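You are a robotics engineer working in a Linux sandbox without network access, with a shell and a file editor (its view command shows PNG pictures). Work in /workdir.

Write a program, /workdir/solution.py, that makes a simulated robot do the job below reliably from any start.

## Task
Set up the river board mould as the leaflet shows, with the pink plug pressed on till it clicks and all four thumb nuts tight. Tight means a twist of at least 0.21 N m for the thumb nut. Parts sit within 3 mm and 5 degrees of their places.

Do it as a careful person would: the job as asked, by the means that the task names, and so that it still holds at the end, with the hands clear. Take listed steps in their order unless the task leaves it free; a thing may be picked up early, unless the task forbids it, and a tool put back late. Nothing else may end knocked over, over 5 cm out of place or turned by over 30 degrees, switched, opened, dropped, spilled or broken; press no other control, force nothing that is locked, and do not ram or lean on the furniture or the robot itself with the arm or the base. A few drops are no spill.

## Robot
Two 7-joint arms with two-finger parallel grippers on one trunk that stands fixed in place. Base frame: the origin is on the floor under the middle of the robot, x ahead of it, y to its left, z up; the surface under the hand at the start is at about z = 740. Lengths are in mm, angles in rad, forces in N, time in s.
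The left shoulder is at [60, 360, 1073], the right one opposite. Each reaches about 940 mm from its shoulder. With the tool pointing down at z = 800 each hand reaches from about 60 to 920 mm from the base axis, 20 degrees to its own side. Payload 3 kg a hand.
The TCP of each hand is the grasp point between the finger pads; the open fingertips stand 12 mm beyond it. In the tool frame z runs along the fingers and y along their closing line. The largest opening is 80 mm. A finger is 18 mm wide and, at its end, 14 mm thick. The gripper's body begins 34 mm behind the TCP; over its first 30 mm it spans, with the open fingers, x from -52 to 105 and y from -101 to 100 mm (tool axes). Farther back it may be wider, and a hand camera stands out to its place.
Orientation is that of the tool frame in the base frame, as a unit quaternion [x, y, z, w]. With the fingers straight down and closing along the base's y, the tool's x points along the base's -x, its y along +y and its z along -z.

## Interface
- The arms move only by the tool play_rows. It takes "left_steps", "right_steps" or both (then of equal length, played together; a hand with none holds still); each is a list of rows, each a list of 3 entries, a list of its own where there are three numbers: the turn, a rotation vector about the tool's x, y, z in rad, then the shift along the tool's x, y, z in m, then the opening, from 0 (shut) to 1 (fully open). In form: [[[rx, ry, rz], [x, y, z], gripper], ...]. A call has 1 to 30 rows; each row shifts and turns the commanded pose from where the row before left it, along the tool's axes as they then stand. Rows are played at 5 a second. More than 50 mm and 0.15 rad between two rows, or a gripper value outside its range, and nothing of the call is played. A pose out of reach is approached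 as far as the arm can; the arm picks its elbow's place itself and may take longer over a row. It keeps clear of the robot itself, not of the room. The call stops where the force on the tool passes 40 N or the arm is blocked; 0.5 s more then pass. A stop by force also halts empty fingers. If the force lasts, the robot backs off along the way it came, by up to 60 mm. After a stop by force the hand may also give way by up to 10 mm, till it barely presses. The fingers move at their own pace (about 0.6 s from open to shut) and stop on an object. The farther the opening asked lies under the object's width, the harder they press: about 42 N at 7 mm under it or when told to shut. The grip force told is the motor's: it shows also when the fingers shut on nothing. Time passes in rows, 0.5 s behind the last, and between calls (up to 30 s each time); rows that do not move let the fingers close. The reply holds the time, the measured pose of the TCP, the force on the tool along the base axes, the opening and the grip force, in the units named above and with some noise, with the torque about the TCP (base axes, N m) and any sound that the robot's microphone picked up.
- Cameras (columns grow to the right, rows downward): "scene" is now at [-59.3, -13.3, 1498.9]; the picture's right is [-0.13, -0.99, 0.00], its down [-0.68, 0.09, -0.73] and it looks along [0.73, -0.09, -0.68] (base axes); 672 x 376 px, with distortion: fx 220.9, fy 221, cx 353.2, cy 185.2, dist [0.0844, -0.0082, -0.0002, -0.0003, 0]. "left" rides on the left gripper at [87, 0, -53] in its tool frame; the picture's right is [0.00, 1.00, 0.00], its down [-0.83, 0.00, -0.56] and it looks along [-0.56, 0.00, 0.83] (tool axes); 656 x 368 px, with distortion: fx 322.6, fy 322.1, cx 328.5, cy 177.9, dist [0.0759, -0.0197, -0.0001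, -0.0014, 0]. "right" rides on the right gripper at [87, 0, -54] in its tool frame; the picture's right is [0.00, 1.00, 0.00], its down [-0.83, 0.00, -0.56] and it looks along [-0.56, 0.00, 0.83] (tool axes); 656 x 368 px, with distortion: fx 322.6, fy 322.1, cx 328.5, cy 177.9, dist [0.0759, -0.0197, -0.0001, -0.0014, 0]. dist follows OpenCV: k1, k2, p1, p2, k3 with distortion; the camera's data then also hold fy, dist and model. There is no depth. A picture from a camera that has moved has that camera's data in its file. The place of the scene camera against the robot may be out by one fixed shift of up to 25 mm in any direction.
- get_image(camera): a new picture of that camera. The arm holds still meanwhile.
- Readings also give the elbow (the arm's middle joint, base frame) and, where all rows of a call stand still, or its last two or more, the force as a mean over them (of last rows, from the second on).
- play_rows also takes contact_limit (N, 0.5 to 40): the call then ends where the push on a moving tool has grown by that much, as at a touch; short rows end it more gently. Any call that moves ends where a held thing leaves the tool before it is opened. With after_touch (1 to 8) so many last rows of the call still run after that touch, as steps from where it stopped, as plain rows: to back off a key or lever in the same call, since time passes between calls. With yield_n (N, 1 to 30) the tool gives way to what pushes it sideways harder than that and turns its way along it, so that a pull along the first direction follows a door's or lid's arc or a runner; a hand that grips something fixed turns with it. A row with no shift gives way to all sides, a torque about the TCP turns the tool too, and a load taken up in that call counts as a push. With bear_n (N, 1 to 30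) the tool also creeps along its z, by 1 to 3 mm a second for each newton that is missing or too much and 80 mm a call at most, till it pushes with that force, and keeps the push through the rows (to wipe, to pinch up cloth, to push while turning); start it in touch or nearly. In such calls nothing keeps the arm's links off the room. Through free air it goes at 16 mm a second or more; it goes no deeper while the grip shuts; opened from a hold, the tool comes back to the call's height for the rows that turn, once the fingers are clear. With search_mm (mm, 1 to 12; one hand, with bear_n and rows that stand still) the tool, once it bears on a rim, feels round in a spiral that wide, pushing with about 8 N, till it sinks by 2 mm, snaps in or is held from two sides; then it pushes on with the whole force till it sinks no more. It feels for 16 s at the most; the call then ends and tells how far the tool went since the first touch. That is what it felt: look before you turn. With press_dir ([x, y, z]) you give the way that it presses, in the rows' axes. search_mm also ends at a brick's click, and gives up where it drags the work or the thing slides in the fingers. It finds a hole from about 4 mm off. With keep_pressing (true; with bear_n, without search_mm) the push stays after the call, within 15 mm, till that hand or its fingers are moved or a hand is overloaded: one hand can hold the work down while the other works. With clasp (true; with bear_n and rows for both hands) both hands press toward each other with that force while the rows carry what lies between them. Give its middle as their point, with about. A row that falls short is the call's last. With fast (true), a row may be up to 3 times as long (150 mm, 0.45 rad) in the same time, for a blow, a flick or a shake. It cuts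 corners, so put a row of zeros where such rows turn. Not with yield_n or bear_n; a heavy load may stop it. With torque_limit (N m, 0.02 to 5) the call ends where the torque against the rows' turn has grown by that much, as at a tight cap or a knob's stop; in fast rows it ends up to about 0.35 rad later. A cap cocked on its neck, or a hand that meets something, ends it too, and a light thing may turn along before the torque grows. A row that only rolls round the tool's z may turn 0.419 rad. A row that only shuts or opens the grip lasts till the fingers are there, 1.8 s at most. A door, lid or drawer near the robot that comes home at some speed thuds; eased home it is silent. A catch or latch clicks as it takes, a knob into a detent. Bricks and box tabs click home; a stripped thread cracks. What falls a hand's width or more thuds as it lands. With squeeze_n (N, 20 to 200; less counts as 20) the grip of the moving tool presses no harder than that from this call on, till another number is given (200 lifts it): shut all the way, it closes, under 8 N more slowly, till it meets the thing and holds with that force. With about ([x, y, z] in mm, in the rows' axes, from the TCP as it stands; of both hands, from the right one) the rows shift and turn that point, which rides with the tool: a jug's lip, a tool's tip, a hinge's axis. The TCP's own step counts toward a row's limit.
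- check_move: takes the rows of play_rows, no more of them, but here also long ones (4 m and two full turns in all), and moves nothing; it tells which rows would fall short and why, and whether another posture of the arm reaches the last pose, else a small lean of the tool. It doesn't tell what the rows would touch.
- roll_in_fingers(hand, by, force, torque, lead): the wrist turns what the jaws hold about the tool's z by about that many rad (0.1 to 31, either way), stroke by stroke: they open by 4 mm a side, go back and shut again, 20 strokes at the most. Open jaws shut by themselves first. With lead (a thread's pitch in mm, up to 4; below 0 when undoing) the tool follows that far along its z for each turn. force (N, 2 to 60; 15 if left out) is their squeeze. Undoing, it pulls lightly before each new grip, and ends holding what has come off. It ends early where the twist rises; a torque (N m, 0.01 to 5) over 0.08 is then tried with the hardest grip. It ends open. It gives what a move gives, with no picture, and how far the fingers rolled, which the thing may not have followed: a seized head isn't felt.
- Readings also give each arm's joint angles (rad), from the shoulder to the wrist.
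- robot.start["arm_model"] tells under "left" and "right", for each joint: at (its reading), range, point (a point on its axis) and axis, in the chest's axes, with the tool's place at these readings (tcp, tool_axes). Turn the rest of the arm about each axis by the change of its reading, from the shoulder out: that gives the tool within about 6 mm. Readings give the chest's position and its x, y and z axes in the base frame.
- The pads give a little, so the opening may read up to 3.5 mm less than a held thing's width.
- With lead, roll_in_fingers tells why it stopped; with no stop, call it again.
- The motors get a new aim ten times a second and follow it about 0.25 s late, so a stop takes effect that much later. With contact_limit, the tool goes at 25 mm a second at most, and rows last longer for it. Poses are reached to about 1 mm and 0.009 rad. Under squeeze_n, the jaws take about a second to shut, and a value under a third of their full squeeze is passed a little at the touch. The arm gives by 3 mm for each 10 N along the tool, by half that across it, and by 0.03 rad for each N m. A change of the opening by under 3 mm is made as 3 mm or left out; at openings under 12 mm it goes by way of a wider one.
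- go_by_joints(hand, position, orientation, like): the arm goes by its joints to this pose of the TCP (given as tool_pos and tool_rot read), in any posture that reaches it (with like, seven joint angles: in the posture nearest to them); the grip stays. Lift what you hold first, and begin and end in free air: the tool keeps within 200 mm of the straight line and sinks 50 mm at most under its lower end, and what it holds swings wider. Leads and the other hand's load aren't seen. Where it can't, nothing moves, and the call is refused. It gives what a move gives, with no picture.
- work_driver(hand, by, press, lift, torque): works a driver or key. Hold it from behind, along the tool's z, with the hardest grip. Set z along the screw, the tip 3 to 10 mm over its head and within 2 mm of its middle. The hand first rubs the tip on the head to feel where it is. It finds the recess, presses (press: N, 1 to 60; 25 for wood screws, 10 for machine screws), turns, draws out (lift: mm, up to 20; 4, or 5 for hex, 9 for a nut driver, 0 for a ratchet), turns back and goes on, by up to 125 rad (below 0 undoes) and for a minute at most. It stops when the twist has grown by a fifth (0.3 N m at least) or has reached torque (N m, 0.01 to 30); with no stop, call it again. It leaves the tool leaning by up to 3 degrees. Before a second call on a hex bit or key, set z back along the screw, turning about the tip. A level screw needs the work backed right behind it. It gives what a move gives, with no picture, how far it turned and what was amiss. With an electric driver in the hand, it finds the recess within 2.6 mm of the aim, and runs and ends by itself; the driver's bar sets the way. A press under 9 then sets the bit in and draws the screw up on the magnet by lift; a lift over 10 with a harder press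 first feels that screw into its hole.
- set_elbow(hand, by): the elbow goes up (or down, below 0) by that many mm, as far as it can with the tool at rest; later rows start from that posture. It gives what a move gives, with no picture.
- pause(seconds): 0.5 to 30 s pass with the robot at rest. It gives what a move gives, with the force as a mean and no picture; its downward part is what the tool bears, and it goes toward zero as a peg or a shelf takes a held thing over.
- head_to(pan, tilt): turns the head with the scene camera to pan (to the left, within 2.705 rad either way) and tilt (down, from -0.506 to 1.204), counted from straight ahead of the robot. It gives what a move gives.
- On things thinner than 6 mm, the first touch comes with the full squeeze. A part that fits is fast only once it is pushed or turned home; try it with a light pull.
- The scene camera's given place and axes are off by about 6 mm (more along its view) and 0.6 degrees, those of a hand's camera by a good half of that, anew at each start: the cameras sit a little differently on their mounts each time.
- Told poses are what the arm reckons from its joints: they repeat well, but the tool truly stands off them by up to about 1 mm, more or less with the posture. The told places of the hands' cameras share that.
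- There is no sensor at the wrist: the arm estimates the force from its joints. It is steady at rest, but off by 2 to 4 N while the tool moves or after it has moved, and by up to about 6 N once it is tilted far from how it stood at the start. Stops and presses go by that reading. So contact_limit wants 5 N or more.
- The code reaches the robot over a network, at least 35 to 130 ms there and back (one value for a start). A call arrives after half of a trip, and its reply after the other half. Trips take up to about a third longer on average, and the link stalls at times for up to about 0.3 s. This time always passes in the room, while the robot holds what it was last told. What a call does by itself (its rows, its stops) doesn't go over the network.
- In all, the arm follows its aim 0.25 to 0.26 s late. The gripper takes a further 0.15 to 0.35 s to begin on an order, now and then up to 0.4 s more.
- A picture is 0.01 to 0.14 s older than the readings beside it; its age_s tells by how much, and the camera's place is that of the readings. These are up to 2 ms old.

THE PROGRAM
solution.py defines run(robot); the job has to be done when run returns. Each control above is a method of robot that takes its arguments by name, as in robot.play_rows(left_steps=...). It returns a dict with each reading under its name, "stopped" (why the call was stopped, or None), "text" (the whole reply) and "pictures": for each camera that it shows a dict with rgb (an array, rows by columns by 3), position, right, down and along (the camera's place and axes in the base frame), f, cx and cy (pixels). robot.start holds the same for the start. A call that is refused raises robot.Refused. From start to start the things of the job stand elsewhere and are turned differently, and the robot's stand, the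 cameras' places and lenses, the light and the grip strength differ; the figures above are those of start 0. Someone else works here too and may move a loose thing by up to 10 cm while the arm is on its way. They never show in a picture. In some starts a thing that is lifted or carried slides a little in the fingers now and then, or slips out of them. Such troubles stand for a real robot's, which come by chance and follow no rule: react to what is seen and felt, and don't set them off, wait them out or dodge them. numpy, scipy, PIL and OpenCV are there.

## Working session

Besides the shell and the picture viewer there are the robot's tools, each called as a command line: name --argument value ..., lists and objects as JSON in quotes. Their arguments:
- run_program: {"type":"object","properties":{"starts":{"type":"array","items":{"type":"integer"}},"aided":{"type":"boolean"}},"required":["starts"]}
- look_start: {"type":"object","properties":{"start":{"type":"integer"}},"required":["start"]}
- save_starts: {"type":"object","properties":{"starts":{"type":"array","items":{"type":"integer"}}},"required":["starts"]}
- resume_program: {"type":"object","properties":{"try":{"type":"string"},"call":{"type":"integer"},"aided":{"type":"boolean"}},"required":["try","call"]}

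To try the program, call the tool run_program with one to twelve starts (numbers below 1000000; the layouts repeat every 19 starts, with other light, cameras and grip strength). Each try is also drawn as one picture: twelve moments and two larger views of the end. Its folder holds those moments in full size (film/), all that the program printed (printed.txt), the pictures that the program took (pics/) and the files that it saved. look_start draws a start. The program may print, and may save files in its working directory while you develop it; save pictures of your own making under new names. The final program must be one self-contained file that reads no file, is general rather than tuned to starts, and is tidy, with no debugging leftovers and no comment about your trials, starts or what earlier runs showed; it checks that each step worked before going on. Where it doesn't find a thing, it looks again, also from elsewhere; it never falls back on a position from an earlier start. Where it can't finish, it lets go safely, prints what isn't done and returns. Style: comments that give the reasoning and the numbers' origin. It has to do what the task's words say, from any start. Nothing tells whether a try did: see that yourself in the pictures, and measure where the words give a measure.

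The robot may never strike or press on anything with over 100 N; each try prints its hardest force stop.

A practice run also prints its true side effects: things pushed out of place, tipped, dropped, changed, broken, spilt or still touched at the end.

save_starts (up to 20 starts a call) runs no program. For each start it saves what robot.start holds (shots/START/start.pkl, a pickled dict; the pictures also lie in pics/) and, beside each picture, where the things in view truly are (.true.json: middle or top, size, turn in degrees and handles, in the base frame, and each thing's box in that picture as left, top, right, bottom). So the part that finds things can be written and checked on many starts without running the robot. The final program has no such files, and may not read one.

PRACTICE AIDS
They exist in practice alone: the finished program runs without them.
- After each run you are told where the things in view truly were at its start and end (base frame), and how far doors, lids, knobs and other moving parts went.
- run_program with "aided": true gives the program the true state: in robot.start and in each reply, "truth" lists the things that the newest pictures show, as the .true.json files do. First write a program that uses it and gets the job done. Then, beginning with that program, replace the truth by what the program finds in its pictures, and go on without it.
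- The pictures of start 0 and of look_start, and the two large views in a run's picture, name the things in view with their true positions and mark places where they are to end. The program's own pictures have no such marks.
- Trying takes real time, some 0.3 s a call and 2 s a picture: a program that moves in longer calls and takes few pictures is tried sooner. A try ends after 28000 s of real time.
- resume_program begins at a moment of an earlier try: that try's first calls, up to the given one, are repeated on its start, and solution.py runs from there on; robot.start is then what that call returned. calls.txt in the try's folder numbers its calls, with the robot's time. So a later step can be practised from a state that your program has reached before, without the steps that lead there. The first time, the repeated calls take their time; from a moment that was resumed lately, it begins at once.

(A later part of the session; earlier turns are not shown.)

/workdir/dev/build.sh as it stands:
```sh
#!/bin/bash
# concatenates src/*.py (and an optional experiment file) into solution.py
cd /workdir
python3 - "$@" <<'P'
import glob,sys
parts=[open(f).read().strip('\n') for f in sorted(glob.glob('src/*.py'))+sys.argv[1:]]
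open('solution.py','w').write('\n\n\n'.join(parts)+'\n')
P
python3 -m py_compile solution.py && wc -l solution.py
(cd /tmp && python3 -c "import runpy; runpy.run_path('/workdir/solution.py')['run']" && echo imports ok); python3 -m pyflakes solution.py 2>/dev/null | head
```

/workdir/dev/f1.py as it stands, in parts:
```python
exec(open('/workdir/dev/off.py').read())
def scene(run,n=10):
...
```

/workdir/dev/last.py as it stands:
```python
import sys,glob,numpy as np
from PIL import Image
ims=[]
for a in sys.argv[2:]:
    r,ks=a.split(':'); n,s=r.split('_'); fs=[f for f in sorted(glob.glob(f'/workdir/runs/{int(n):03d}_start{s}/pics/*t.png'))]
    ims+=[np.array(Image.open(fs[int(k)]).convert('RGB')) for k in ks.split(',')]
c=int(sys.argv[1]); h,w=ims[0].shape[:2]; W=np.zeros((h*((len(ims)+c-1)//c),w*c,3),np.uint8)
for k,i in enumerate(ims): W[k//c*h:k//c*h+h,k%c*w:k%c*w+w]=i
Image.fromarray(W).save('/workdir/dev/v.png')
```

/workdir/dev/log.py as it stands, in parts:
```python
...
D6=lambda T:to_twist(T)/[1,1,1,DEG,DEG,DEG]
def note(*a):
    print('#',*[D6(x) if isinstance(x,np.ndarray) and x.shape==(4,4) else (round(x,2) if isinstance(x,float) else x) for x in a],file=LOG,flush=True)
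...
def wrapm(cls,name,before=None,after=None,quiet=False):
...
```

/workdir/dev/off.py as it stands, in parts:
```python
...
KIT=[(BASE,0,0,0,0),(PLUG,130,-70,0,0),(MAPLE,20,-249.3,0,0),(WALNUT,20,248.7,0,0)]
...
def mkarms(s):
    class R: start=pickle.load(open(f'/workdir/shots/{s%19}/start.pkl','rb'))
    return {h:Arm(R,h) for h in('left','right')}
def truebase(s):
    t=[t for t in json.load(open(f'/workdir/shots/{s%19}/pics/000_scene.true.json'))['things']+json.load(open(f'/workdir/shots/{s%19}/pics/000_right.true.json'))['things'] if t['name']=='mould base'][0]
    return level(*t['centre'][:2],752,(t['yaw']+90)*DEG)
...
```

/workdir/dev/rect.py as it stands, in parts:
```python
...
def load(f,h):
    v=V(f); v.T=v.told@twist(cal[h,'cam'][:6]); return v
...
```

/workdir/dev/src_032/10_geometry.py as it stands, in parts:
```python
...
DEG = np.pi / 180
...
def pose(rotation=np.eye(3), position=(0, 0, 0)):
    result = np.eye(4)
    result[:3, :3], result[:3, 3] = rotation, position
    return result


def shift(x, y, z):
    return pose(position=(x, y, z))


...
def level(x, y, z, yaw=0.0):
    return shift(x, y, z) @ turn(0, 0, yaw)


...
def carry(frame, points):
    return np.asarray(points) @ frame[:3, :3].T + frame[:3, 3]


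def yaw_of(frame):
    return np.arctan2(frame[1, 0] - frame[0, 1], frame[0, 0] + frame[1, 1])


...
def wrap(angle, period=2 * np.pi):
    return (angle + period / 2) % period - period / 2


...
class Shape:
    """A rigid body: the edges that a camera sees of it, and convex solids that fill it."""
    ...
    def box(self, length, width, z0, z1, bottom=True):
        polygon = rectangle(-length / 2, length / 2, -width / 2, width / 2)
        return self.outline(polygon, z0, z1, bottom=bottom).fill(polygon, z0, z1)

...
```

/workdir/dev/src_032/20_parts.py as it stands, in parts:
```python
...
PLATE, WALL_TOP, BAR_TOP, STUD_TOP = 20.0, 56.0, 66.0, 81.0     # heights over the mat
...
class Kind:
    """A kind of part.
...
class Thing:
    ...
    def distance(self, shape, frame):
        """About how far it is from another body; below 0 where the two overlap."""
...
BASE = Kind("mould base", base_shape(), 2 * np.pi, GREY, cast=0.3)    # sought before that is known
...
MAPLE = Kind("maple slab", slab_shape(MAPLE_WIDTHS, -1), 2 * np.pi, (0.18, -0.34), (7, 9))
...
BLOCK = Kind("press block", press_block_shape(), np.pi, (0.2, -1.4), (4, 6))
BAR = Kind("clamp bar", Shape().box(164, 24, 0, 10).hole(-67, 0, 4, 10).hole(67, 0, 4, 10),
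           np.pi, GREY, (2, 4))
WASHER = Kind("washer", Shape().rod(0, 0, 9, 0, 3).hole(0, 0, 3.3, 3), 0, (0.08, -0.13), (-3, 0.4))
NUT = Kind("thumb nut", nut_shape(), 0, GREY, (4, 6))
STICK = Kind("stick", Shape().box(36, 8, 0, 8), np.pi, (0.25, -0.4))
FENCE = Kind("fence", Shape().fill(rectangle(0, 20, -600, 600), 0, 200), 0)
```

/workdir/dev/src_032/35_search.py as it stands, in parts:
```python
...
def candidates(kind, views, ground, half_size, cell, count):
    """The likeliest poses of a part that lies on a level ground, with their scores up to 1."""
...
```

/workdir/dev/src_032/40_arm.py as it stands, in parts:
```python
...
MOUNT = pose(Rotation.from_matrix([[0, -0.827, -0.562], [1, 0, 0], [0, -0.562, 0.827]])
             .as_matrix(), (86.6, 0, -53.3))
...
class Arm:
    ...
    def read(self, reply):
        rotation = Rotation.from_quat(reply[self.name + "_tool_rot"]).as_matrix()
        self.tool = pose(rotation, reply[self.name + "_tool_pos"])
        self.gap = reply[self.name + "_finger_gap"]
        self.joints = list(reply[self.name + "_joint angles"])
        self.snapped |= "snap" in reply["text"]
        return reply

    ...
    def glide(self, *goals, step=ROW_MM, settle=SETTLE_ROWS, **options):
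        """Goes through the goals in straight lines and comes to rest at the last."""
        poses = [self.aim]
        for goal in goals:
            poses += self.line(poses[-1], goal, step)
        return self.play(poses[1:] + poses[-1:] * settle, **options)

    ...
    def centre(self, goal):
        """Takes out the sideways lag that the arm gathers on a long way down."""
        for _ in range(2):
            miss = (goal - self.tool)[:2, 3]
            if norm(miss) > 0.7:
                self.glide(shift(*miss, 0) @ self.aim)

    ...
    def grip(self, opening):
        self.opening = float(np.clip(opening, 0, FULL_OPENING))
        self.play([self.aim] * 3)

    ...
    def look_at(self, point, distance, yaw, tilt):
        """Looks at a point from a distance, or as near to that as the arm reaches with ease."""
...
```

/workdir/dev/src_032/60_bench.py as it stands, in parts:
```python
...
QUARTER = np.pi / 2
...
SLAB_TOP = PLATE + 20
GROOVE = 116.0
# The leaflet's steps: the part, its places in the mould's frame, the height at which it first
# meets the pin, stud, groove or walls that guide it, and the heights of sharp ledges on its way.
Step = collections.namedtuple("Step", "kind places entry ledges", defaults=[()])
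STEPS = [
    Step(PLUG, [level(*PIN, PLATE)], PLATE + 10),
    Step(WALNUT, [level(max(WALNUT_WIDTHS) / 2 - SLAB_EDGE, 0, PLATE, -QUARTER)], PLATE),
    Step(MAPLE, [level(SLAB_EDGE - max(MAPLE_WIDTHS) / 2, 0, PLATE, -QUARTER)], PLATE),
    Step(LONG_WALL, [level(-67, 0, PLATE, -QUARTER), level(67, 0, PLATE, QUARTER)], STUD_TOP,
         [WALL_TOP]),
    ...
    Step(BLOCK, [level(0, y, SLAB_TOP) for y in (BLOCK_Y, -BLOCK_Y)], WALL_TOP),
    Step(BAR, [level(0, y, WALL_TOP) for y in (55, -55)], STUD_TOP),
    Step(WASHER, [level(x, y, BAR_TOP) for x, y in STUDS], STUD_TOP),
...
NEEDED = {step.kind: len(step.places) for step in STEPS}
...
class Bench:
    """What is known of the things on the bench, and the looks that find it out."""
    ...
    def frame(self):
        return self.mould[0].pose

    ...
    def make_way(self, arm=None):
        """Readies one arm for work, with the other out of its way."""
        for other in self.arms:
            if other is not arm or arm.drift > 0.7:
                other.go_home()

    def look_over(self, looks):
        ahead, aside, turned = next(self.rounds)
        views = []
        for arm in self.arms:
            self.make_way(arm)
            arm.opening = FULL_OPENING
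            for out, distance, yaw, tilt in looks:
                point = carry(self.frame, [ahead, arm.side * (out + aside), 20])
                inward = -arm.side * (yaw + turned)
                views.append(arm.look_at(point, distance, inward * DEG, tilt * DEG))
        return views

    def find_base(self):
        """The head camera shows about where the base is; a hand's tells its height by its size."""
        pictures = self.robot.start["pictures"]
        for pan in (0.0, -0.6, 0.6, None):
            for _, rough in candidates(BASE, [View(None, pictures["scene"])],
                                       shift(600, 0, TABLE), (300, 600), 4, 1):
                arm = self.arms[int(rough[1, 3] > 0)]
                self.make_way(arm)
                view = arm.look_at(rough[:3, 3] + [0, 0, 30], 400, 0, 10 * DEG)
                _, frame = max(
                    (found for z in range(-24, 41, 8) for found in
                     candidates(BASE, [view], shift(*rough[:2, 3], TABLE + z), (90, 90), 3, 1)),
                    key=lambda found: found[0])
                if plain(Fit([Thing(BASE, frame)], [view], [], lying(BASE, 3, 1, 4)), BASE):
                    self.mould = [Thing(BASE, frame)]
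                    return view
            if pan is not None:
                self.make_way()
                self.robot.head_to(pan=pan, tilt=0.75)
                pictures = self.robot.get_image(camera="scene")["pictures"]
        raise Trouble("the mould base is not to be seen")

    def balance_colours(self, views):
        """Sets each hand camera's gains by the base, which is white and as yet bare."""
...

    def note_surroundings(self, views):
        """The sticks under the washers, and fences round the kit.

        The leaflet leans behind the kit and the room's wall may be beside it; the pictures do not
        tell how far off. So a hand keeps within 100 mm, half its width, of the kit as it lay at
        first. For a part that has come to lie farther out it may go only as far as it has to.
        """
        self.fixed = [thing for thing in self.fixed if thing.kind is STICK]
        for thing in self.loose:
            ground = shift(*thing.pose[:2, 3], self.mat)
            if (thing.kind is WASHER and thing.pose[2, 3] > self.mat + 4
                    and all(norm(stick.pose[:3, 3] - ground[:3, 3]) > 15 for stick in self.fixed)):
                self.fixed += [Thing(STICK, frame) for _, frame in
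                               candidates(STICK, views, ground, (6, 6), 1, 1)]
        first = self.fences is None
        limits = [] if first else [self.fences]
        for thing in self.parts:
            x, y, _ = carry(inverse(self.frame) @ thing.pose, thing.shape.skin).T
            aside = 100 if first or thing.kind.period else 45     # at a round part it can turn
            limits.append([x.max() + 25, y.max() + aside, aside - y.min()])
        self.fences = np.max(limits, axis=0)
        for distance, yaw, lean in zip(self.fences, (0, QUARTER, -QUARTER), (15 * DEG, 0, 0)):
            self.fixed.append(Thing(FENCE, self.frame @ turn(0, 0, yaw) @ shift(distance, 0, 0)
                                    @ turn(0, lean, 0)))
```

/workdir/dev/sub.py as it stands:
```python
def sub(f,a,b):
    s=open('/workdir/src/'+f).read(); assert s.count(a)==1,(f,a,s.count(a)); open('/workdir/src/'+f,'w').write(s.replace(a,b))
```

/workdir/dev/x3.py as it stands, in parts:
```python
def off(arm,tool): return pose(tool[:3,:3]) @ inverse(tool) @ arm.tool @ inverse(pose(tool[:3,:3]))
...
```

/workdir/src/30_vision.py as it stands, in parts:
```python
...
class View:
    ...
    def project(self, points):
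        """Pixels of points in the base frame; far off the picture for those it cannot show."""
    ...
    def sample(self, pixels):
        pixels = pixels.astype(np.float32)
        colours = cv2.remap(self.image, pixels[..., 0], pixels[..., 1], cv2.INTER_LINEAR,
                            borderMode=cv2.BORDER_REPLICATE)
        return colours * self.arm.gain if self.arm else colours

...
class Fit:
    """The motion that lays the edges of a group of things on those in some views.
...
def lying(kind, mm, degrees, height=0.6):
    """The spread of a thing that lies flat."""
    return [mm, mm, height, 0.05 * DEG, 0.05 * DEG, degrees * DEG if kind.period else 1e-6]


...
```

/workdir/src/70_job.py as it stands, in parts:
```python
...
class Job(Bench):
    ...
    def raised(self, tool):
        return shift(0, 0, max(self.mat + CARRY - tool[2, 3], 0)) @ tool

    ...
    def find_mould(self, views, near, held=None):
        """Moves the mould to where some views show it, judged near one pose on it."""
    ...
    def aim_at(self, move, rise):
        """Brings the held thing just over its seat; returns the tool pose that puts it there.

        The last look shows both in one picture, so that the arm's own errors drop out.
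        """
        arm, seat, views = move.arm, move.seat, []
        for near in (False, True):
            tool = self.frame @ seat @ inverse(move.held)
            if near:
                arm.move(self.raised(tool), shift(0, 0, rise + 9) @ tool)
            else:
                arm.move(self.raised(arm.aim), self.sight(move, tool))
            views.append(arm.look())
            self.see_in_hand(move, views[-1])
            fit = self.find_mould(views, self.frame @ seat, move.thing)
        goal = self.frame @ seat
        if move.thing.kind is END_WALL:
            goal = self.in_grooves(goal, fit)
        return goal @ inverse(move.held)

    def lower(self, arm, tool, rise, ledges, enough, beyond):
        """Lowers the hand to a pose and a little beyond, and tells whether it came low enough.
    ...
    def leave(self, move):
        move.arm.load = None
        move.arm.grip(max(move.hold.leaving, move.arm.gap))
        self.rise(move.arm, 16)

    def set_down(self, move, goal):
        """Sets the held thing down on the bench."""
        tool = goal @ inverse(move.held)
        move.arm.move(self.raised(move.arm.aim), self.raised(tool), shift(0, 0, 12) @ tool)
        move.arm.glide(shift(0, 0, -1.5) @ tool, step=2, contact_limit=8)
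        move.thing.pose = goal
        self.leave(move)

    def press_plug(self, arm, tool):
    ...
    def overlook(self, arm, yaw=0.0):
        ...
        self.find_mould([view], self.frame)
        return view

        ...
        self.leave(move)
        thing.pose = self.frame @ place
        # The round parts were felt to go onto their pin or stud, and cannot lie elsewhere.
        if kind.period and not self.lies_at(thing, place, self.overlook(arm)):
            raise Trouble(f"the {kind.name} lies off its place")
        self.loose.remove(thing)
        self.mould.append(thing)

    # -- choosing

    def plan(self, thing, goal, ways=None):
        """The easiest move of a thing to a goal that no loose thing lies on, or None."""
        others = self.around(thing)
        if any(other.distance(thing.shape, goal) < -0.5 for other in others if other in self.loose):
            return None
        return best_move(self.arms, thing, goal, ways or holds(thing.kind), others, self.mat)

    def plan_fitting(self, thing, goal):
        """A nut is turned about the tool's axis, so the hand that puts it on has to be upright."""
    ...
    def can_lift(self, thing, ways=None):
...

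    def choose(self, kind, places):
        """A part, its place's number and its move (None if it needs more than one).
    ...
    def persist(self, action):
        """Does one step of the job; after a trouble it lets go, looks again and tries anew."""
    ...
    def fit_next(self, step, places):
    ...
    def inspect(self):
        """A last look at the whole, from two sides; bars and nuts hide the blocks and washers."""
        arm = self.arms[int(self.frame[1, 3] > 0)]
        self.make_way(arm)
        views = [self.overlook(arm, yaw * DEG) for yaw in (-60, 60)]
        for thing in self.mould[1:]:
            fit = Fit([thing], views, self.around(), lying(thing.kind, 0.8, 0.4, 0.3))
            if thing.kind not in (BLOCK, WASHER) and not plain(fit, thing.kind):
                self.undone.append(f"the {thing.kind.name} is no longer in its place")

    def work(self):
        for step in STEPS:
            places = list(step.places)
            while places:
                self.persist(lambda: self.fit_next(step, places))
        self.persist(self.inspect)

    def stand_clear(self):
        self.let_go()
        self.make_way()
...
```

```bash
cd /workdir; python3 - <<'E'
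exec(open('dev/sub.py').read())
sub('60_bench.py','''    def note_surroundings(self, views):
        """The sticks under the washers, and fences round the kit.
''','''    def sticks_under(self, thing, views):
        """A bar lies across two sticks, 80 mm apart; a washer on one, whose way has to be seen."""
        ground = level(*thing.pose[:2, 3], self.mat, yaw_of(thing.pose))
        if thing.kind is BAR:
            return [ground @ level(x, 0, 0, QUARTER) for x in (-40, 40)]
        return [frame for _, frame in candidates(STICK, views, ground, (6, 6), 1, 1)]

    def note_surroundings(self, views):
        """The sticks under the bars and washers, and fences round the kit.
''')
sub('60_bench.py','''        for thing in self.loose:
            ground = shift(*thing.pose[:2, 3], self.mat)
            if (thing.kind is WASHER and thing.pose[2, 3] > self.mat + 4
                    and all(norm(stick.pose[:3, 3] - ground[:3, 3]) > 15 for stick in self.fixed)):
                self.fixed += [Thing(STICK, frame) for _, frame in
                               candidates(STICK, views, ground, (6, 6), 1, 1)]
''','''        for thing in self.loose:
            if (thing.kind in (BAR, WASHER) and thing.pose[2, 3] > self.mat + 4
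                    and all(thing.distance(stick.shape, stick.pose) > 4 for stick in self.fixed)):
                self.fixed += [Thing(STICK, frame) for frame in self.sticks_under(thing, views)]
''')
sub('20_parts.py','Shape().box(36, 8, 0, 8)','Shape().box(40, 8, 0, 8)')
E
cat > dev/h5.py <<'E'
__name__='x'; exec(open('/workdir/dev/f1.py').read())
for run in sys.argv[1:]:
    s,R,arms,V=scene(run); views=[v() for v in V[:11]]
    b=Bench.__new__(Bench); base=Thing(BASE,truebase(s)); base.pose=Fit([base],views,[],lying(BASE,2,1)).pose
    b.mould=[base]; b.fixed=[]; b.fences=None; b.arms=list(arms.values()); b.balance_colours(views)
    b.loose=[Thing(k,base.pose@level(x,y,z,a)) for k,x,y,z,a in KIT[1:]]
    b.note_surroundings(views); n=len(b.fixed); b.note_surroundings(views)
    print(run,n,len(b.fixed),*[np.rint(D6(inverse(base.pose)@t.pose)[[0,1,5]]).astype(int).tolist() for t in b.fixed if t.kind is STICK])
E
python3 dev/h5.py 31_40 31_41 31_42 31_43 31_44 31_45 30_37 30_38 30_39 30_48 30_49 30_53 | tr -d ' '
```

```text
31_401111[50,-370,90][130,-370,90][54,-428,0][119,-428,0][50,370,90][130,370,90][54,428,0][119,428,0]
31_411111[50,-370,90][130,-370,90][54,-428,0][119,-428,0][50,370,90][130,370,90][54,429,0][119,429,0]
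31_421111[50,-370,90][130,-370,90][54,-428,0][119,-428,0][50,370,90][130,370,90][54,428,0][120,428,0]
31_431111[50,-370,90][130,-370,90][55,-428,0][120,-428,0][50,370,90][130,370,90][53,428,0][120,428,0]
31_441111[50,-370,90][130,-370,90][54,-428,0][119,-428,0][50,370,90][130,370,90][54,428,0][119,428,0]
31_451111[50,-370,90][130,-370,90][53,-428,0][119,-428,0][50,370,90][130,370,90][54,429,0][119,429,0]
30_371111[50,-370,90][130,-370,90][54,-428,0][119,-428,0][50,370,90][130,370,90][54,428,0][119,428,0]
30_381111[50,-370,90][130,-370,90][54,-428,0][120,-428,0][50,370,90][130,370,90][54,428,0][119,428,0]
30_391111[50,-370,90][130,-370,90][53,-428,0][120,-428,0][50,370,90][130,370,90][54,429,0][119,429,0]
30_481111[50,-370,90][130,-370,90][53,-428,0][118,-428,0][50,370,90][130,370,90][54,429,0][119,429,0]
30_491111[50,-370,90][130,-370,90][54,-428,0][119,-428,0][50,370,90][130,370,90][56,427,0][120,427,0]
30_531111[50,-370,90][130,-370,90][54,-428,0][119,-428,0][50,370,90][130,370,90][54,429,0][119,429,0]
```

```bash
cd /workdir; python3 - <<'E'
exec(open('dev/sub.py').read())
sub('70_job.py','''        return goal @ inverse(move.held)

    def lower(''','''        tool = goal @ inverse(move.held)
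        if move.hold.drop:                  # lower than planned, the fingertips would drag things
            tool[2, 3] = max(tool[2, 3], (goal @ move.grasp)[2, 3])
        return tool

    def lower(''')
sub('70_job.py','''    # -- choosing

''','''    def block_shows(self, place, out):
        """Whether, from right above a bar, its block's yellow shows so many mm beside it."""
        arm = self.arm_near(self.frame @ place)
        view = arm.look_at((self.frame @ place)[:3, 3], 200, wrap(yaw_of(self.frame), np.pi), 0.2)
        self.find_mould([view], self.frame @ place)
        lines = [[(x, side * (BLOCK.size[1] / 2 + out), 0) for x in range(-48, 49, 4)]
                 for side in (-1, 1)]
        _, green, blue = view.sample(view.project(carry(self.frame @ place, lines))).T + 5
        return np.sum(np.log(blue / green) < (BLOCK.hue[1] + MAPLE.hue[1]) / 2) > 3

    def square_block(self, place):
        """Laying a bar may shift the block under it; a grip round both lines them up again."""
        for _ in range(2):
            if not self.block_shows(place, 2):
                return
            block = Thing(STRAY_BLOCK, self.frame @ place @ shift(0, 0, -BLOCK.size[2]))
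            move = self.can_lift(block)
            if not move:
                return
            arm, tool = move.arm, block.pose @ move.grasp
            self.make_way(arm)
            arm.opening = move.hold.taking
            arm.move(self.raised(tool), shift(0, 0, 28) @ tool, exact=True)
            if not arm.glide(tool, step=4, contact_limit=10):
                arm.centre(tool)
                arm.grip(0)
            self.leave(move)

    # -- choosing

''')
sub('70_job.py','''        arm = self.arms[int(self.frame[1, 3] > 0)]
        self.make_way(arm)
        views = [self.overlook(arm, yaw * DEG) for yaw in (-60, 60)]
''','''        if any(self.block_shows(place, 3) for place in BAR_PLACES):
            self.undone.append("a press block sticks out from under its bar")
        arm = self.arm_near(self.frame)
        views = [self.overlook(arm, yaw * DEG) for yaw in (-60, 60)]
''')
sub('70_job.py','''                self.persist(lambda: self.fit_next(step, places))
''','''                self.persist(lambda: self.fit_next(step, places))
            if step.kind is BAR:
                for place in BAR_PLACES:
                    self.persist(lambda: self.square_block(place))
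''')
sub('60_bench.py','''    def look_over(self, looks):
''','''    def arm_near(self, frame):
        """The arm on that side of the bench, ready for work."""
        arm = self.arms[int(frame[1, 3] > 0)]
        self.make_way(arm)
        return arm

    def look_over(self, looks):
''')
sub('60_bench.py','''                arm = self.arms[int(rough[1, 3] > 0)]
                self.make_way(arm)
                view = arm.look_at(rough''','''                view = self.arm_near(rough).look_at(rough''')
sub('60_bench.py','''GROOVE = 116.0
''','''GROOVE = 116.0
BAR_PLACES = [level(0, y, WALL_TOP) for y in (55, -55)]
''')
sub('60_bench.py','Step(BAR, [level(0, y, WALL_TOP) for y in (55, -55)], STUD_TOP),','Step(BAR, BAR_PLACES, STUD_TOP),')
sub('20_parts.py','''BAR = Kind("clamp bar"''','''# The room in which a block lies that has been shifted by up to 5 mm to either side.
STRAY_BLOCK = Kind("press block", Shape().box(106, 34, 0, 16), np.pi, tips=BLOCK.tips)
BAR = Kind("clamp bar"''')
E
awk 'length>100' src/*.py
cat > dev/h6.py <<'E'
# plans the whole job in thought on every layout
__name__='x'; exec(open('/workdir/dev/off.py').read())
for s in range(19):
    j=Job.__new__(Job); j.arms=list(mkarms(s).values())[::-1]; B=truebase(s)
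    j.mould=[Thing(BASE,B)]; j.loose=[Thing(k,B@level(x,y,z,a)) for k,x,y,z,a in KIT[1:]]; j.fixed=[]; j.fences=None
    j.fixed=[Thing(STICK,B@level(x,y,0)) for x in(55,120) for y in(-428,428)]; j.note_surroundings([]); out=[]
    for step in STEPS:
        places=list(step.places)
        while places:
            t,n,m=j.choose(step.kind,places)
            if not m: out.append('STAGE-'+t.kind.name[:4]+('' if j.can_lift(t) else '!!'))
            elif step.kind is BAR: out.append('bar%s(x%d,t%d,d%.1f)'%(m.arm.name[0],m.hold.x,round(m.hold.tilt/DEG),m.hold.drop))
            t.pose=B@places.pop(n); j.loose.remove(t); j.mould.append(t)
        if step.kind is BAR:
            for p in BAR_PLACES:
                m=j.can_lift(Thing(STRAY_BLOCK,B@p@shift(0,0,-16))); a=j.arms[int((B@p)[1,3]>0)]
                a.move=lambda tool,a=a:setattr(a,'tool',tool); a.look=lambda:None
                a.look_at((B@p)[:3,3],200,yaw_of(B),.2)
                out.append('sq%s(x%d,t%d) cam%s'%(m.arm.name[0],m.hold.x,round(m.hold.tilt/DEG),np.rint((inverse(B@p)@a.tool@MOUNT)[:3,3]).astype(int).tolist()) if m else 'NOSQ')
    print(s,*[o.replace(' ','') for o in out],flush=True)
E
python3 dev/h6.py
```

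```text
        if arm:                             # the shapes that ride on the tool, and their poses on it
0 barl(x0,t0,d0.1) barr(x-20,t0,d0.1) sqr(x0,t0)cam[-77,0,184] sqr(x25,t0)cam[-77,0,184]
1 barr(x20,t0,d0.1) barl(x0,t-15,d2.4) sqr(x0,t0)cam[-77,0,184] sqr(x25,t0)cam[-77,0,184] STAGE-thum
2 barr(x20,t0,d0.1) barl(x-5,t-5,d0.9) sqr(x0,t0)cam[-77,0,184] sqr(x25,t0)cam[-77,0,184] STAGE-thum
3 barr(x20,t0,d0.1) barl(x0,t-10,d1.7) sqr(x0,t0)cam[-77,0,184] sqr(x25,t0)cam[-77,0,184] STAGE-thum
4 barr(x-25,t0,d0.1) barl(x-10,t-15,d2.4) sqr(x0,t0)cam[-77,0,184] sqr(x25,t0)cam[-77,0,184] STAGE-thum
5 barl(x-5,t-5,d0.9) barr(x20,t0,d0.1) sqr(x0,t0)cam[-77,0,184] sqr(x25,t0)cam[-77,0,184] STAGE-thum
6 barr(x-20,t0,d0.1) barl(x-5,t-10,d1.7) sqr(x0,t0)cam[-77,0,184] sqr(x25,t0)cam[-77,0,184] STAGE-thum
7 barr(x-20,t0,d0.1) barl(x-10,t-10,d1.7) sqr(x0,t0)cam[-77,0,184] sqr(x25,t0)cam[-77,0,184] STAGE-thum
8 barr(x-20,t0,d0.1) barl(x-10,t-5,d0.9) sqr(x0,t0)cam[-77,0,184] sqr(x25,t0)cam[-77,0,184] STAGE-thum
9 barl(x0,t-5,d0.9) barr(x-20,t0,d0.1) sqr(x0,t0)cam[-77,0,184] sqr(x25,t0)cam[-77,0,184] STAGE-thum
10 barl(x0,t-5,d0.9) barr(x20,t0,d0.1) sqr(x0,t0)cam[-77,0,184] sqr(x25,t0)cam[-77,0,184] STAGE-thum
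11 barr(x20,t0,d0.1) barl(x-10,t-5,d0.9) sqr(x0,t0)cam[-77,0,184] sqr(x25,t0)cam[-77,0,184] STAGE-thum
12 barl(x0,t0,d0.1) barr(x-20,t0,d0.1) sqr(x0,t0)cam[-77,0,184] sqr(x25,t0)cam[-77,0,184]
13 barr(x-20,t0,d0.1) barl(x0,t-15,d2.4) sqr(x0,t0)cam[-77,0,184] sqr(x25,t0)cam[-77,0,184] STAGE-thum
14 barr(x-20,t0,d0.1) barl(x0,t-10,d1.7) sqr(x0,t0)cam[-77,0,184] sqr(x25,t0)cam[-77,0,184] STAGE-thum
15 barr(x-20,t0,d0.1) barl(x-5,t-15,d2.4) sqr(x0,t0)cam[-77,0,184] sqr(x25,t0)cam[-77,0,184] STAGE-thum
16 barr(x-20,t0,d0.1) barl(x-5,t-10,d1.7) sqr(x0,t0)cam[-77,0,184] sqr(x25,t0)cam[-77,0,184] STAGE-thum
17 barl(x0,t-5,d0.9) barr(x-20,t0,d0.1) sqr(x0,t0)cam[-77,0,184] sqr(x25,t0)cam[-77,0,184] STAGE-thum
18 barl(x0,t-5,d0.9) barr(x20,t0,d0.1) sqr(x0,t0)cam[-77,0,184] sqr(x25,t0)cam[-77,0,184] STAGE-thum
```

```bash
cd /workdir; python3 - <<'E'
exec(open('dev/sub.py').read())
sub('30_vision.py',"# the shapes that ride on the tool, and their poses on it","# shapes ride on the tool, each at a pose of its own")
E
grep -n "==== \(clamp\|washer\)\|checked True clamp" runs/031_start45/log.txt | cut -c1-120; L=$(grep -n "checked True clamp" runs/031_start45/log.txt | tail -1 | cut -d: -f1); sed -n "$((L-5)),$((L+3))p" runs/031_start45/log.txt | cut -c1-150; cat dev/x10.py; awk '$1>=395 && $1<=412' runs/031_start45/calls.txt | cut -c1-120; head -3 runs/032_start45/calls.txt; grep gains runs/031_start45/log.txt
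```

```text
442:# ==== clamp bar [  89. -370.] -> [  0. -55.] right [-20.   0.  14.] [ 0.4 -0.   0. ] 629.12
479:# checked True clamp bar [-0.07 -0.22 -0.02 -0.   -0.   -0.12] sup 0.93
480:# ==== clamp bar [ 92. 370.] -> [ 0. 55.] left [-11.38   0.    13.82] [  0.52  -0.   -10.  ] 655.99
521:# checked True clamp bar [-0.49  0.1  -0.1  -0.   -0.01 -0.02] sup 0.98
522:# ==== washer [  53. -429.] -> [ 67. -55.] right [0. 0. 9.] [15.42 -0.    0.  ] 693.28
559:# ==== washer [ 57. 428.] -> [-67.  55.] left [0. 0. 9.] [-44.56  -0.    -0.  ] 723.82
597:# ==== washer [ 120. -428.] -> [67. 55.] right [-1.9   0.    8.59] [ 15.26  -0.   -15.  ] 751.68
637:# ==== washer [122. 428.] -> [-67. -55.] left [-1.9   0.    8.59] [-44.51   0.   -15.  ] 793.33
297 play {left: 7} t 579.4 [710.7 -98.9 885.7] F [-2.5  0.3  1.6] J [ 0.7  0.9 -0.1]  gap 29.5 0.0  
298 play {left: 5} t 581.0 [ 642.9 -152.5  928.9] F [-3.  -0.5 -0.5] J [ 0.8  0.8 -0.1]  gap 29.5 0.0  
299 image left
  fit 138 find_mould mould base 11 sup 0.96 [ 0.45  0.48  0.15  0.01 -0.    0.04] 0.5s
  fit 139 lies_at clamp bar 1 sup 0.98 [-0.49  0.1  -0.1  -0.   -0.01 -0.02] 0.1s
# checked True clamp bar [-0.49  0.1  -0.1  -0.   -0.01 -0.02] sup 0.98
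# ==== washer [  53. -429.] -> [ 67. -55.] right [0. 0. 9.] [15.42 -0.    0.  ] 693.28
300 play {left: 19} t 586.3 [ 440.1  451.4 1031.5] F [-1.6  0.8  0.3] J [ 0.3 -0.5 -0.5]  gap 29.5 0.0  
301 go_b {hand: left, position: [440.0, 450.1, 1032.9], like: [0.21, -0.29, 0.14, 2.48, 0.05, 0.95, 0.31], orientation: [0.0, 1.0, 0.0, 0.0]} t 587.4 
def _run(robot):
    robot.pause(seconds=0.5)
395 745.5 s play_rows
396 745.5 s get_image
397 747.1 s play_rows
398 747.2 s get_image
399 749.8 s play_rows
400 751.1 s play_rows
401 753.9 s play_rows
402 753.9 s get_image
403 757.8 s play_rows
404 757.8 s get_image
405 759.8 s play_rows
406 759.9 s get_image
407 762.3 s play_rows
408 763.4 s play_rows
409 766.0 s play_rows
410 767.8 s play_rows
411 768.9 s play_rows
412 833.6 s roll_in_fingers
1 3.4 s play_rows
2 4.8 s play_rows
3 4.8 s get_image
# gains [1.   1.01 1.01] [1.09 1.08 1.07]
```

```bash
cd /workdir; grep -n " 58[01]\.. s" runs/031_start45/calls.txt
cat > dev/x11.py <<'E'
def restore(robot,run,fit,gains,also=None):
    s=int(run.split('start')[1]); R=pickle.load(open('/workdir/runs/%s/rec.pkl'%run,'rb')); first=pickle.load(open('/workdir/shots/%d/start.pkl'%(s%19),'rb'))
    now=dict(robot.pause(seconds=0.5)); robot.start=dict(first,**now); robot.start['arm_model']=first['arm_model']; STATE['last']=robot.start
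    job=Job(robot); K={k.name:k for k in [BASE,STICK,FENCE,*NEEDED]}; ids={v['id']:v['arm'] for v in R['views']}
    mounts={ids[i]:m for f in R['fits'] for i,m,_ in f['views']}
    for a,g in zip(job.arms,gains): a.mount=mounts[a.name]; a.first_joints=list(first[a.name+'_joint angles']); a.gain=np.array(g,np.float32)
    f=R['fits'][fit]; job.mould=[Thing(K[n],f['motion']@p) for n,p in f['group']]; T=[Thing(K[n],p) for n,p in f['others']]
    job.fixed=[t for t in T if t.kind in(STICK,FENCE)]; job.loose=[t for t in T if t not in job.fixed]; job.fences=np.array([210,545,545.])
    for t in list(job.loose):
        if norm((inverse(job.frame)@t.pose)[:2,3])<100: job.loose.remove(t); job.mould.append(t)
    job.doubtful=False
    return job
E
cat > dev/x12.py <<'E'
def _run(robot):
    job=restore(robot,'031_start45',138,([1,1.01,1.01],[1.09,1.08,1.07]))
    for place in BAR_PLACES: job.persist(lambda: job.square_block(place))
    print([job.block_shows(p,3) for p in BAR_PLACES])
    job.make_way()
E
cat >> dev/x3.py <<'E'
def _bs(s,r,p,out):
    v=s.arms[int((s.frame@p)[1,3]>0)].view; P=[]
    for side in(-1,1):
        g=np.array([[(x,side*(12+o),0) for x in range(-48,49,4)] for o in(0,1,2,3,4,5)]); _,gr,bl=np.moveaxis(v.sample(v.project(carry(s.frame@p,g)))+5,-1,0)
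        P.append((np.log(bl/gr)<-.87).sum(axis=1))
    note('shows',r,p[1,3],out,*P)
wrapm(Job,'block_shows',after=_bs)
E
dev/build.sh dev/log.py dev/x3.py dev/x11.py dev/x12.py
```

```text
298:298 581.0 s play_rows
299:299 581.0 s get_image
1841 solution.py
imports ok
```

resume_program --try "031_start45" --call 299

```text
start 45: the program ran to its end; ended at 621 s after 26 calls; force stops 0; side effects: none; picture: runs/033_start45/film.png
truly, at the start (base frame, mm): mould base middle [722.0, -154.0, 792.0], turned -90.0 degrees; long wall middle [766.0, 32.0, 770.0], turned -180.0 degrees; end wall middle [836.0, 162.0, 770.0], turned -90.0 degrees; walnut slab middle [741.0, 95.0, 762.0], turned 0.0 degrees; press block middle [686.0, 161.0, 760.0], turned -90.0 degrees; clamp bar middle [810.0, 216.0, 765.0], turned -90.0 degrees; long wall middle [768.0, -340.0, 770.0], turned 0.0 degrees; end wall middle [838.0, -468.0, 770.0], turned -90.0 degrees; maple slab middle [743.0, -403.0, 762.0], turned -180.0 degrees; press block middle [688.0, -469.0, 760.0], turned -90.0 degrees; clamp bar middle [813.0, -524.0, 765.0], turned -90.0 degrees; thick washer middle [775.0, 274.0, 761.0], turned -90.0 degrees; thick washer middle [840.0, 275.0, 761.0], turned -90.0 degrees; thick washer middle [778.0, -582.0, 761.0], turned -90.0 degrees; thick washer middle [843.0, -581.0, 761.0], turned -90.0 degrees; thumb nut middle [682.0, 218.0, 760.0], turned 0.0 degrees
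truly, at the end (base frame, mm): mould base middle [722.0, -154.0, 792.0], turned -90.0 degrees; long wall middle [655.0, -153.0, 790.0], turned -89.0 degrees; end wall middle [721.0, -38.0, 790.0], turned -90.0 degrees; walnut slab middle [687.0, -155.0, 782.0], turned -90.0 degrees; press block middle [722.0, -209.0, 800.0], turned -89.0 degrees; clamp bar middle [721.0, -98.0, 813.0], turned -90.0 degrees; long wall middle [789.0, -153.0, 790.0], turned 90.0 degrees; end wall middle [723.0, -270.0, 790.0], turned -90.0 degrees; maple slab middle [755.0, -153.0, 782.0], turned 90.0 degrees; press block middle [722.0, -98.0, 800.0], turned -90.0 degrees; clamp bar middle [722.0, -209.0, 813.0], turned -90.0 degrees; thumb nut middle [682.0, 218.0, 760.0], turned 0.0 degrees; thumb nut middle [705.0, 277.0, 760.0], turned 0.0 degrees; thumb nut middle [685.0, -526.0, 760.0], turned 0.0 degrees; thumb nut middle [708.0, -585.0, 760.0], turned 0.0 degrees; core plug middle [722.0, -244.0, 792.0], turned 1.0 degrees
[np.False_, np.False_]
```

```bash
cd /workdir; cut -c1-190 runs/033_start45/log.txt | grep -v "^  fit"; python3 dev/last.py 2 33_45:0,1,2,3,4 2>&1 | tail -1; ls runs/033_start45/pics | grep png
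```

```text
1 paus {seconds: 0.5} t 582.1 [ 439.8 -449.8 1032.9] F [-0.2 -0.3 -0.9] J [-0.7 -0.5  0.4]  gap 29.5 0.2  
2 play {left: 19} t 586.4 [ 439.3  449.3 1035.3] F [-1.8  1.  -0.7] J [ 0.3 -0.5 -0.5]  gap 29.5 0.1  
3 play {left: 3} t 587.6 [ 440.2  449.8 1033.3] F [ 0.2  1.8 -0.2] J [ 0.3 -0.5 -0.5]  gap 29.5 0.0  
4 go_b {hand: left, position: [440.0, 450.1, 1032.9], like: [0.24, -0.14, 0.08, 2.32, 0.01, 0.96, 0.31], orientation: [0.0, 1.0, 0.0, 0.0]} t 588.8 [ 440.   450.2 1033.1] F [-2.4  0.7  1.5] 
5 play {right: 14} t 592.1 [718.4 -98.2 918.2] F [-0.4  1.4  0.4] J [-0.   0.9  0.6]  gap 29.5 0.1  
6 image right
# shows True 55.0 2 [0 0 0 0 0 0] [ 0  0 24 13  1  0]
7 play {right: 6} t 594.5 [721.  -98.3 835.3] F [0.4 0.1 1.9] J [-0.1  0.9  0.6]  gap 43.5 0.1  
8 play {right: 3} t 595.6 [722.1 -98.2 835.3] F [0.  0.  1.6] J [-0.1  0.9  0.5]  gap 43.5 0.0  
9 play {right: 3} t 596.8 [721.2 -99.3 835.4] F [0.9 0.5 1.1] J [-0.1  0.9  0.5]  gap 43.5 0.1  
10 play {right: 3} t 597.9 [721.2 -99.3 835.4] F [0.9 0.4 1.2] J [-0.1  0.9  0.5]  gap 43.5 0.1  
11 play {right: 3} t 599.1 [721.  -98.2 835.3] F [0.2 0.7 1.2] J [-0.1  0.9  0.5]  gap 43.5 0.0  
12 play {right: 9, contact_limit: 10} t 601.5 [721.6 -98.2 807.4] F [ 0.9 -0.7  1. ] J [-0.   0.9  0.5]  gap 43.5 0.0  
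13 play {right: 3} t 603.0 [721.6 -98.3 807.5] F [ 0.9 -1.2  1.3] J [-0.   0.9  0.5]  gap 23.8 32.0  
14 play {right: 3} t 604.5 [721.6 -98.3 807.6] F [ 0.9 -0.6  1. ] J [-0.   0.9  0.5]  gap 39.8 0.2  
15 play {right: 8} t 606.7 [721.  -98.1 886. ] F [1.  0.6 0.6] J [-0.1  0.8  0.6]  gap 39.8 0.1  
16 play {right: 4} t 608.1 [718.1 -98.  918.1] F [-0.3  0.2  1. ] J [-0.   0.9  0.6]  gap 39.8 0.0  
17 image right
# shows False 55.0 2 [0 0 0 0 0 0] [0 0 0 0 0 0]
18 play {right: 5} t 610.2 [ 717.9 -208.8  918. ] F [-0.9  0.9  2.1] J [-0.2  0.8  0.6]  gap 39.8 0.1  
19 image right
# shows False -55.0 2 [0 0 0 0 0 0] [0 0 0 0 0 0]
20 play {right: 5} t 612.4 [718.6 -98.4 918.1] F [0.7 0.  1.6] J [-0.   0.9  0.6]  gap 39.8 0.1  
21 image right
# shows False 55.0 3 [0 0 0 0 0 0] [0 0 0 0 0 0]
22 play {right: 5} t 614.4 [ 718.7 -208.9  917.9] F [-0.6  0.8  0.4] J [-0.2  0.8  0.6]  gap 39.8 0.0  
23 image right
# shows False -55.0 3 [0 0 0 0 0 0] [0 0 0 0 0 0]
24 play {right: 12} t 618.0 [ 438.1 -448.5 1032.1] F [-0.1  1.8  0.5] J [-0.7 -0.5  0.5]  gap 39.8 0.0  
25 play {right: 3} t 619.1 [ 439.8 -450.1 1032.2] F [-0.2  1.9  0.7] J [-0.7 -0.5  0.5]  gap 39.8 0.0  
26 go_b {hand: right, position: [440.0, -449.9, 1032.9], like: [0.1, -0.26, 0.13, 2.45, 0.04, 0.94, 0.2], orientation: [0.0, 1.0, 0.0, 0.0]} t 620.9 [ 439.7 -449.9 1032.7] F [0.3 1.1 1.3] J 
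# END 343.77
339_left.png
345_right.png
357_right.png
359_right.png
361_right.png
363_right.png
```

View /workdir/dev/v.png

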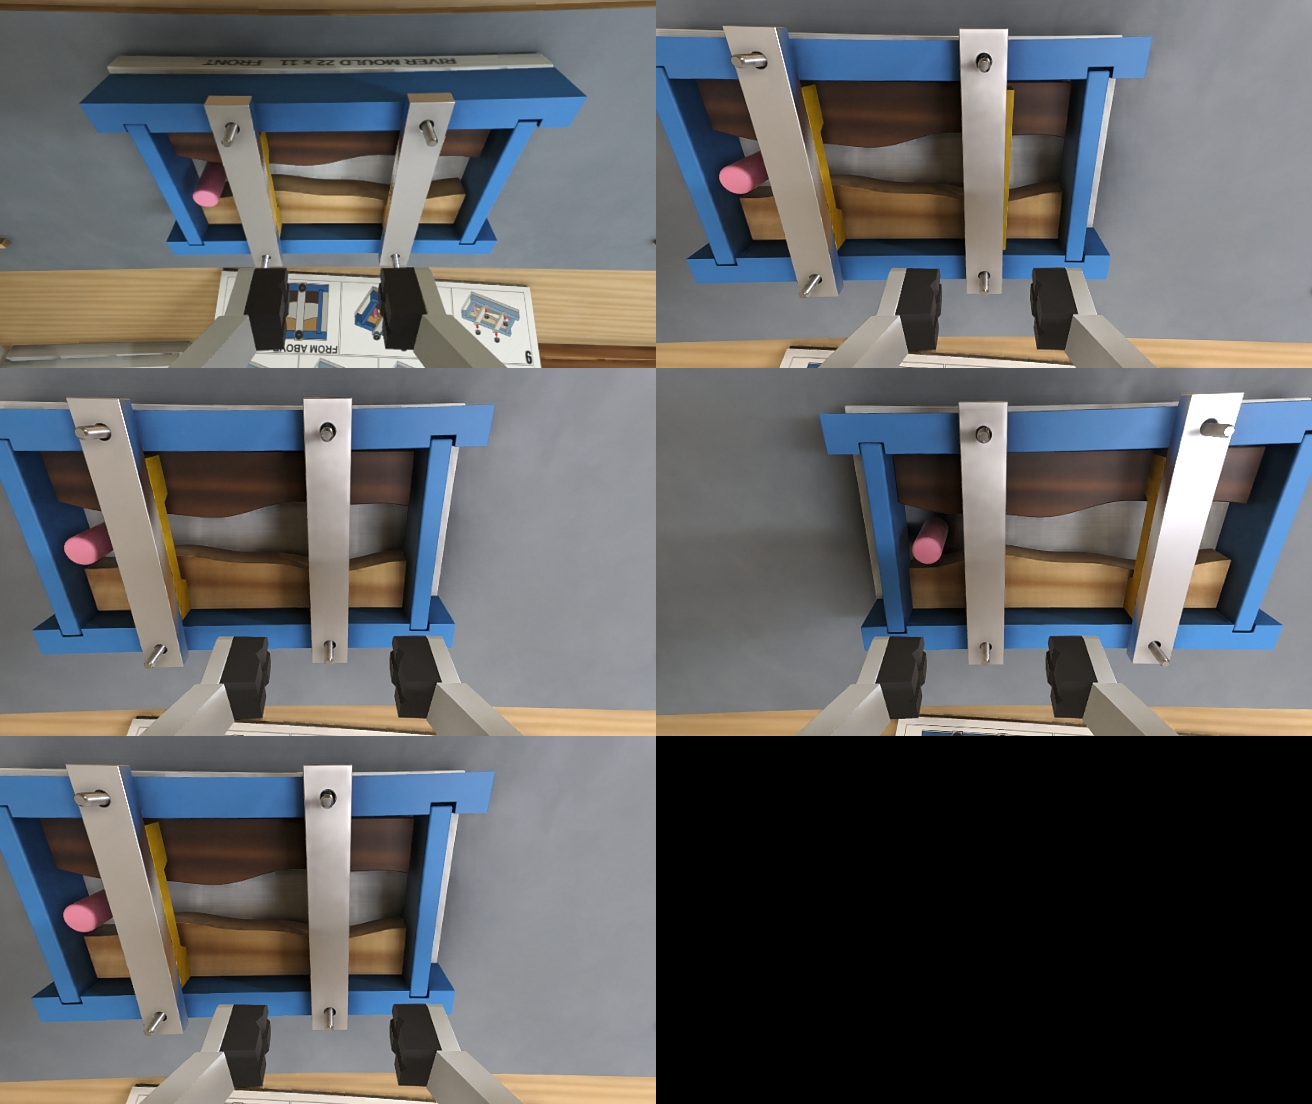

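```bash
cd /workdir; python3 - <<'E'
exec(open('dev/sub.py').read())
sub('70_job.py','''        arm = self.arm_near(self.frame @ place)
        view = arm.look_at((self.frame @ place)[:3, 3], 200, wrap(yaw_of(self.frame), np.pi), 0.2)
        self.find_mould([view], self.frame @ place)
''','''        bar = self.frame @ place
        view = self.arm_near(bar).look_at(bar[:3, 3], 200, wrap(yaw_of(bar), np.pi), 10 * DEG)
        self.find_mould([view], bar)
''')
sub('70_job.py','''        return np.sum(np.log(blue / green) < (BLOCK.hue[1] + MAPLE.hue[1]) / 2) > 3
''','''        yellow = np.log(blue / green) < (BLOCK.hue[1] + MAPLE.hue[1]) / 2
        return yellow.sum() > 3             # more than a speck
''')
E
awk 'length>100' src/*.py; dev/build.sh dev/log.py dev/x3.py
```

```text
1821 solution.py
imports ok
```

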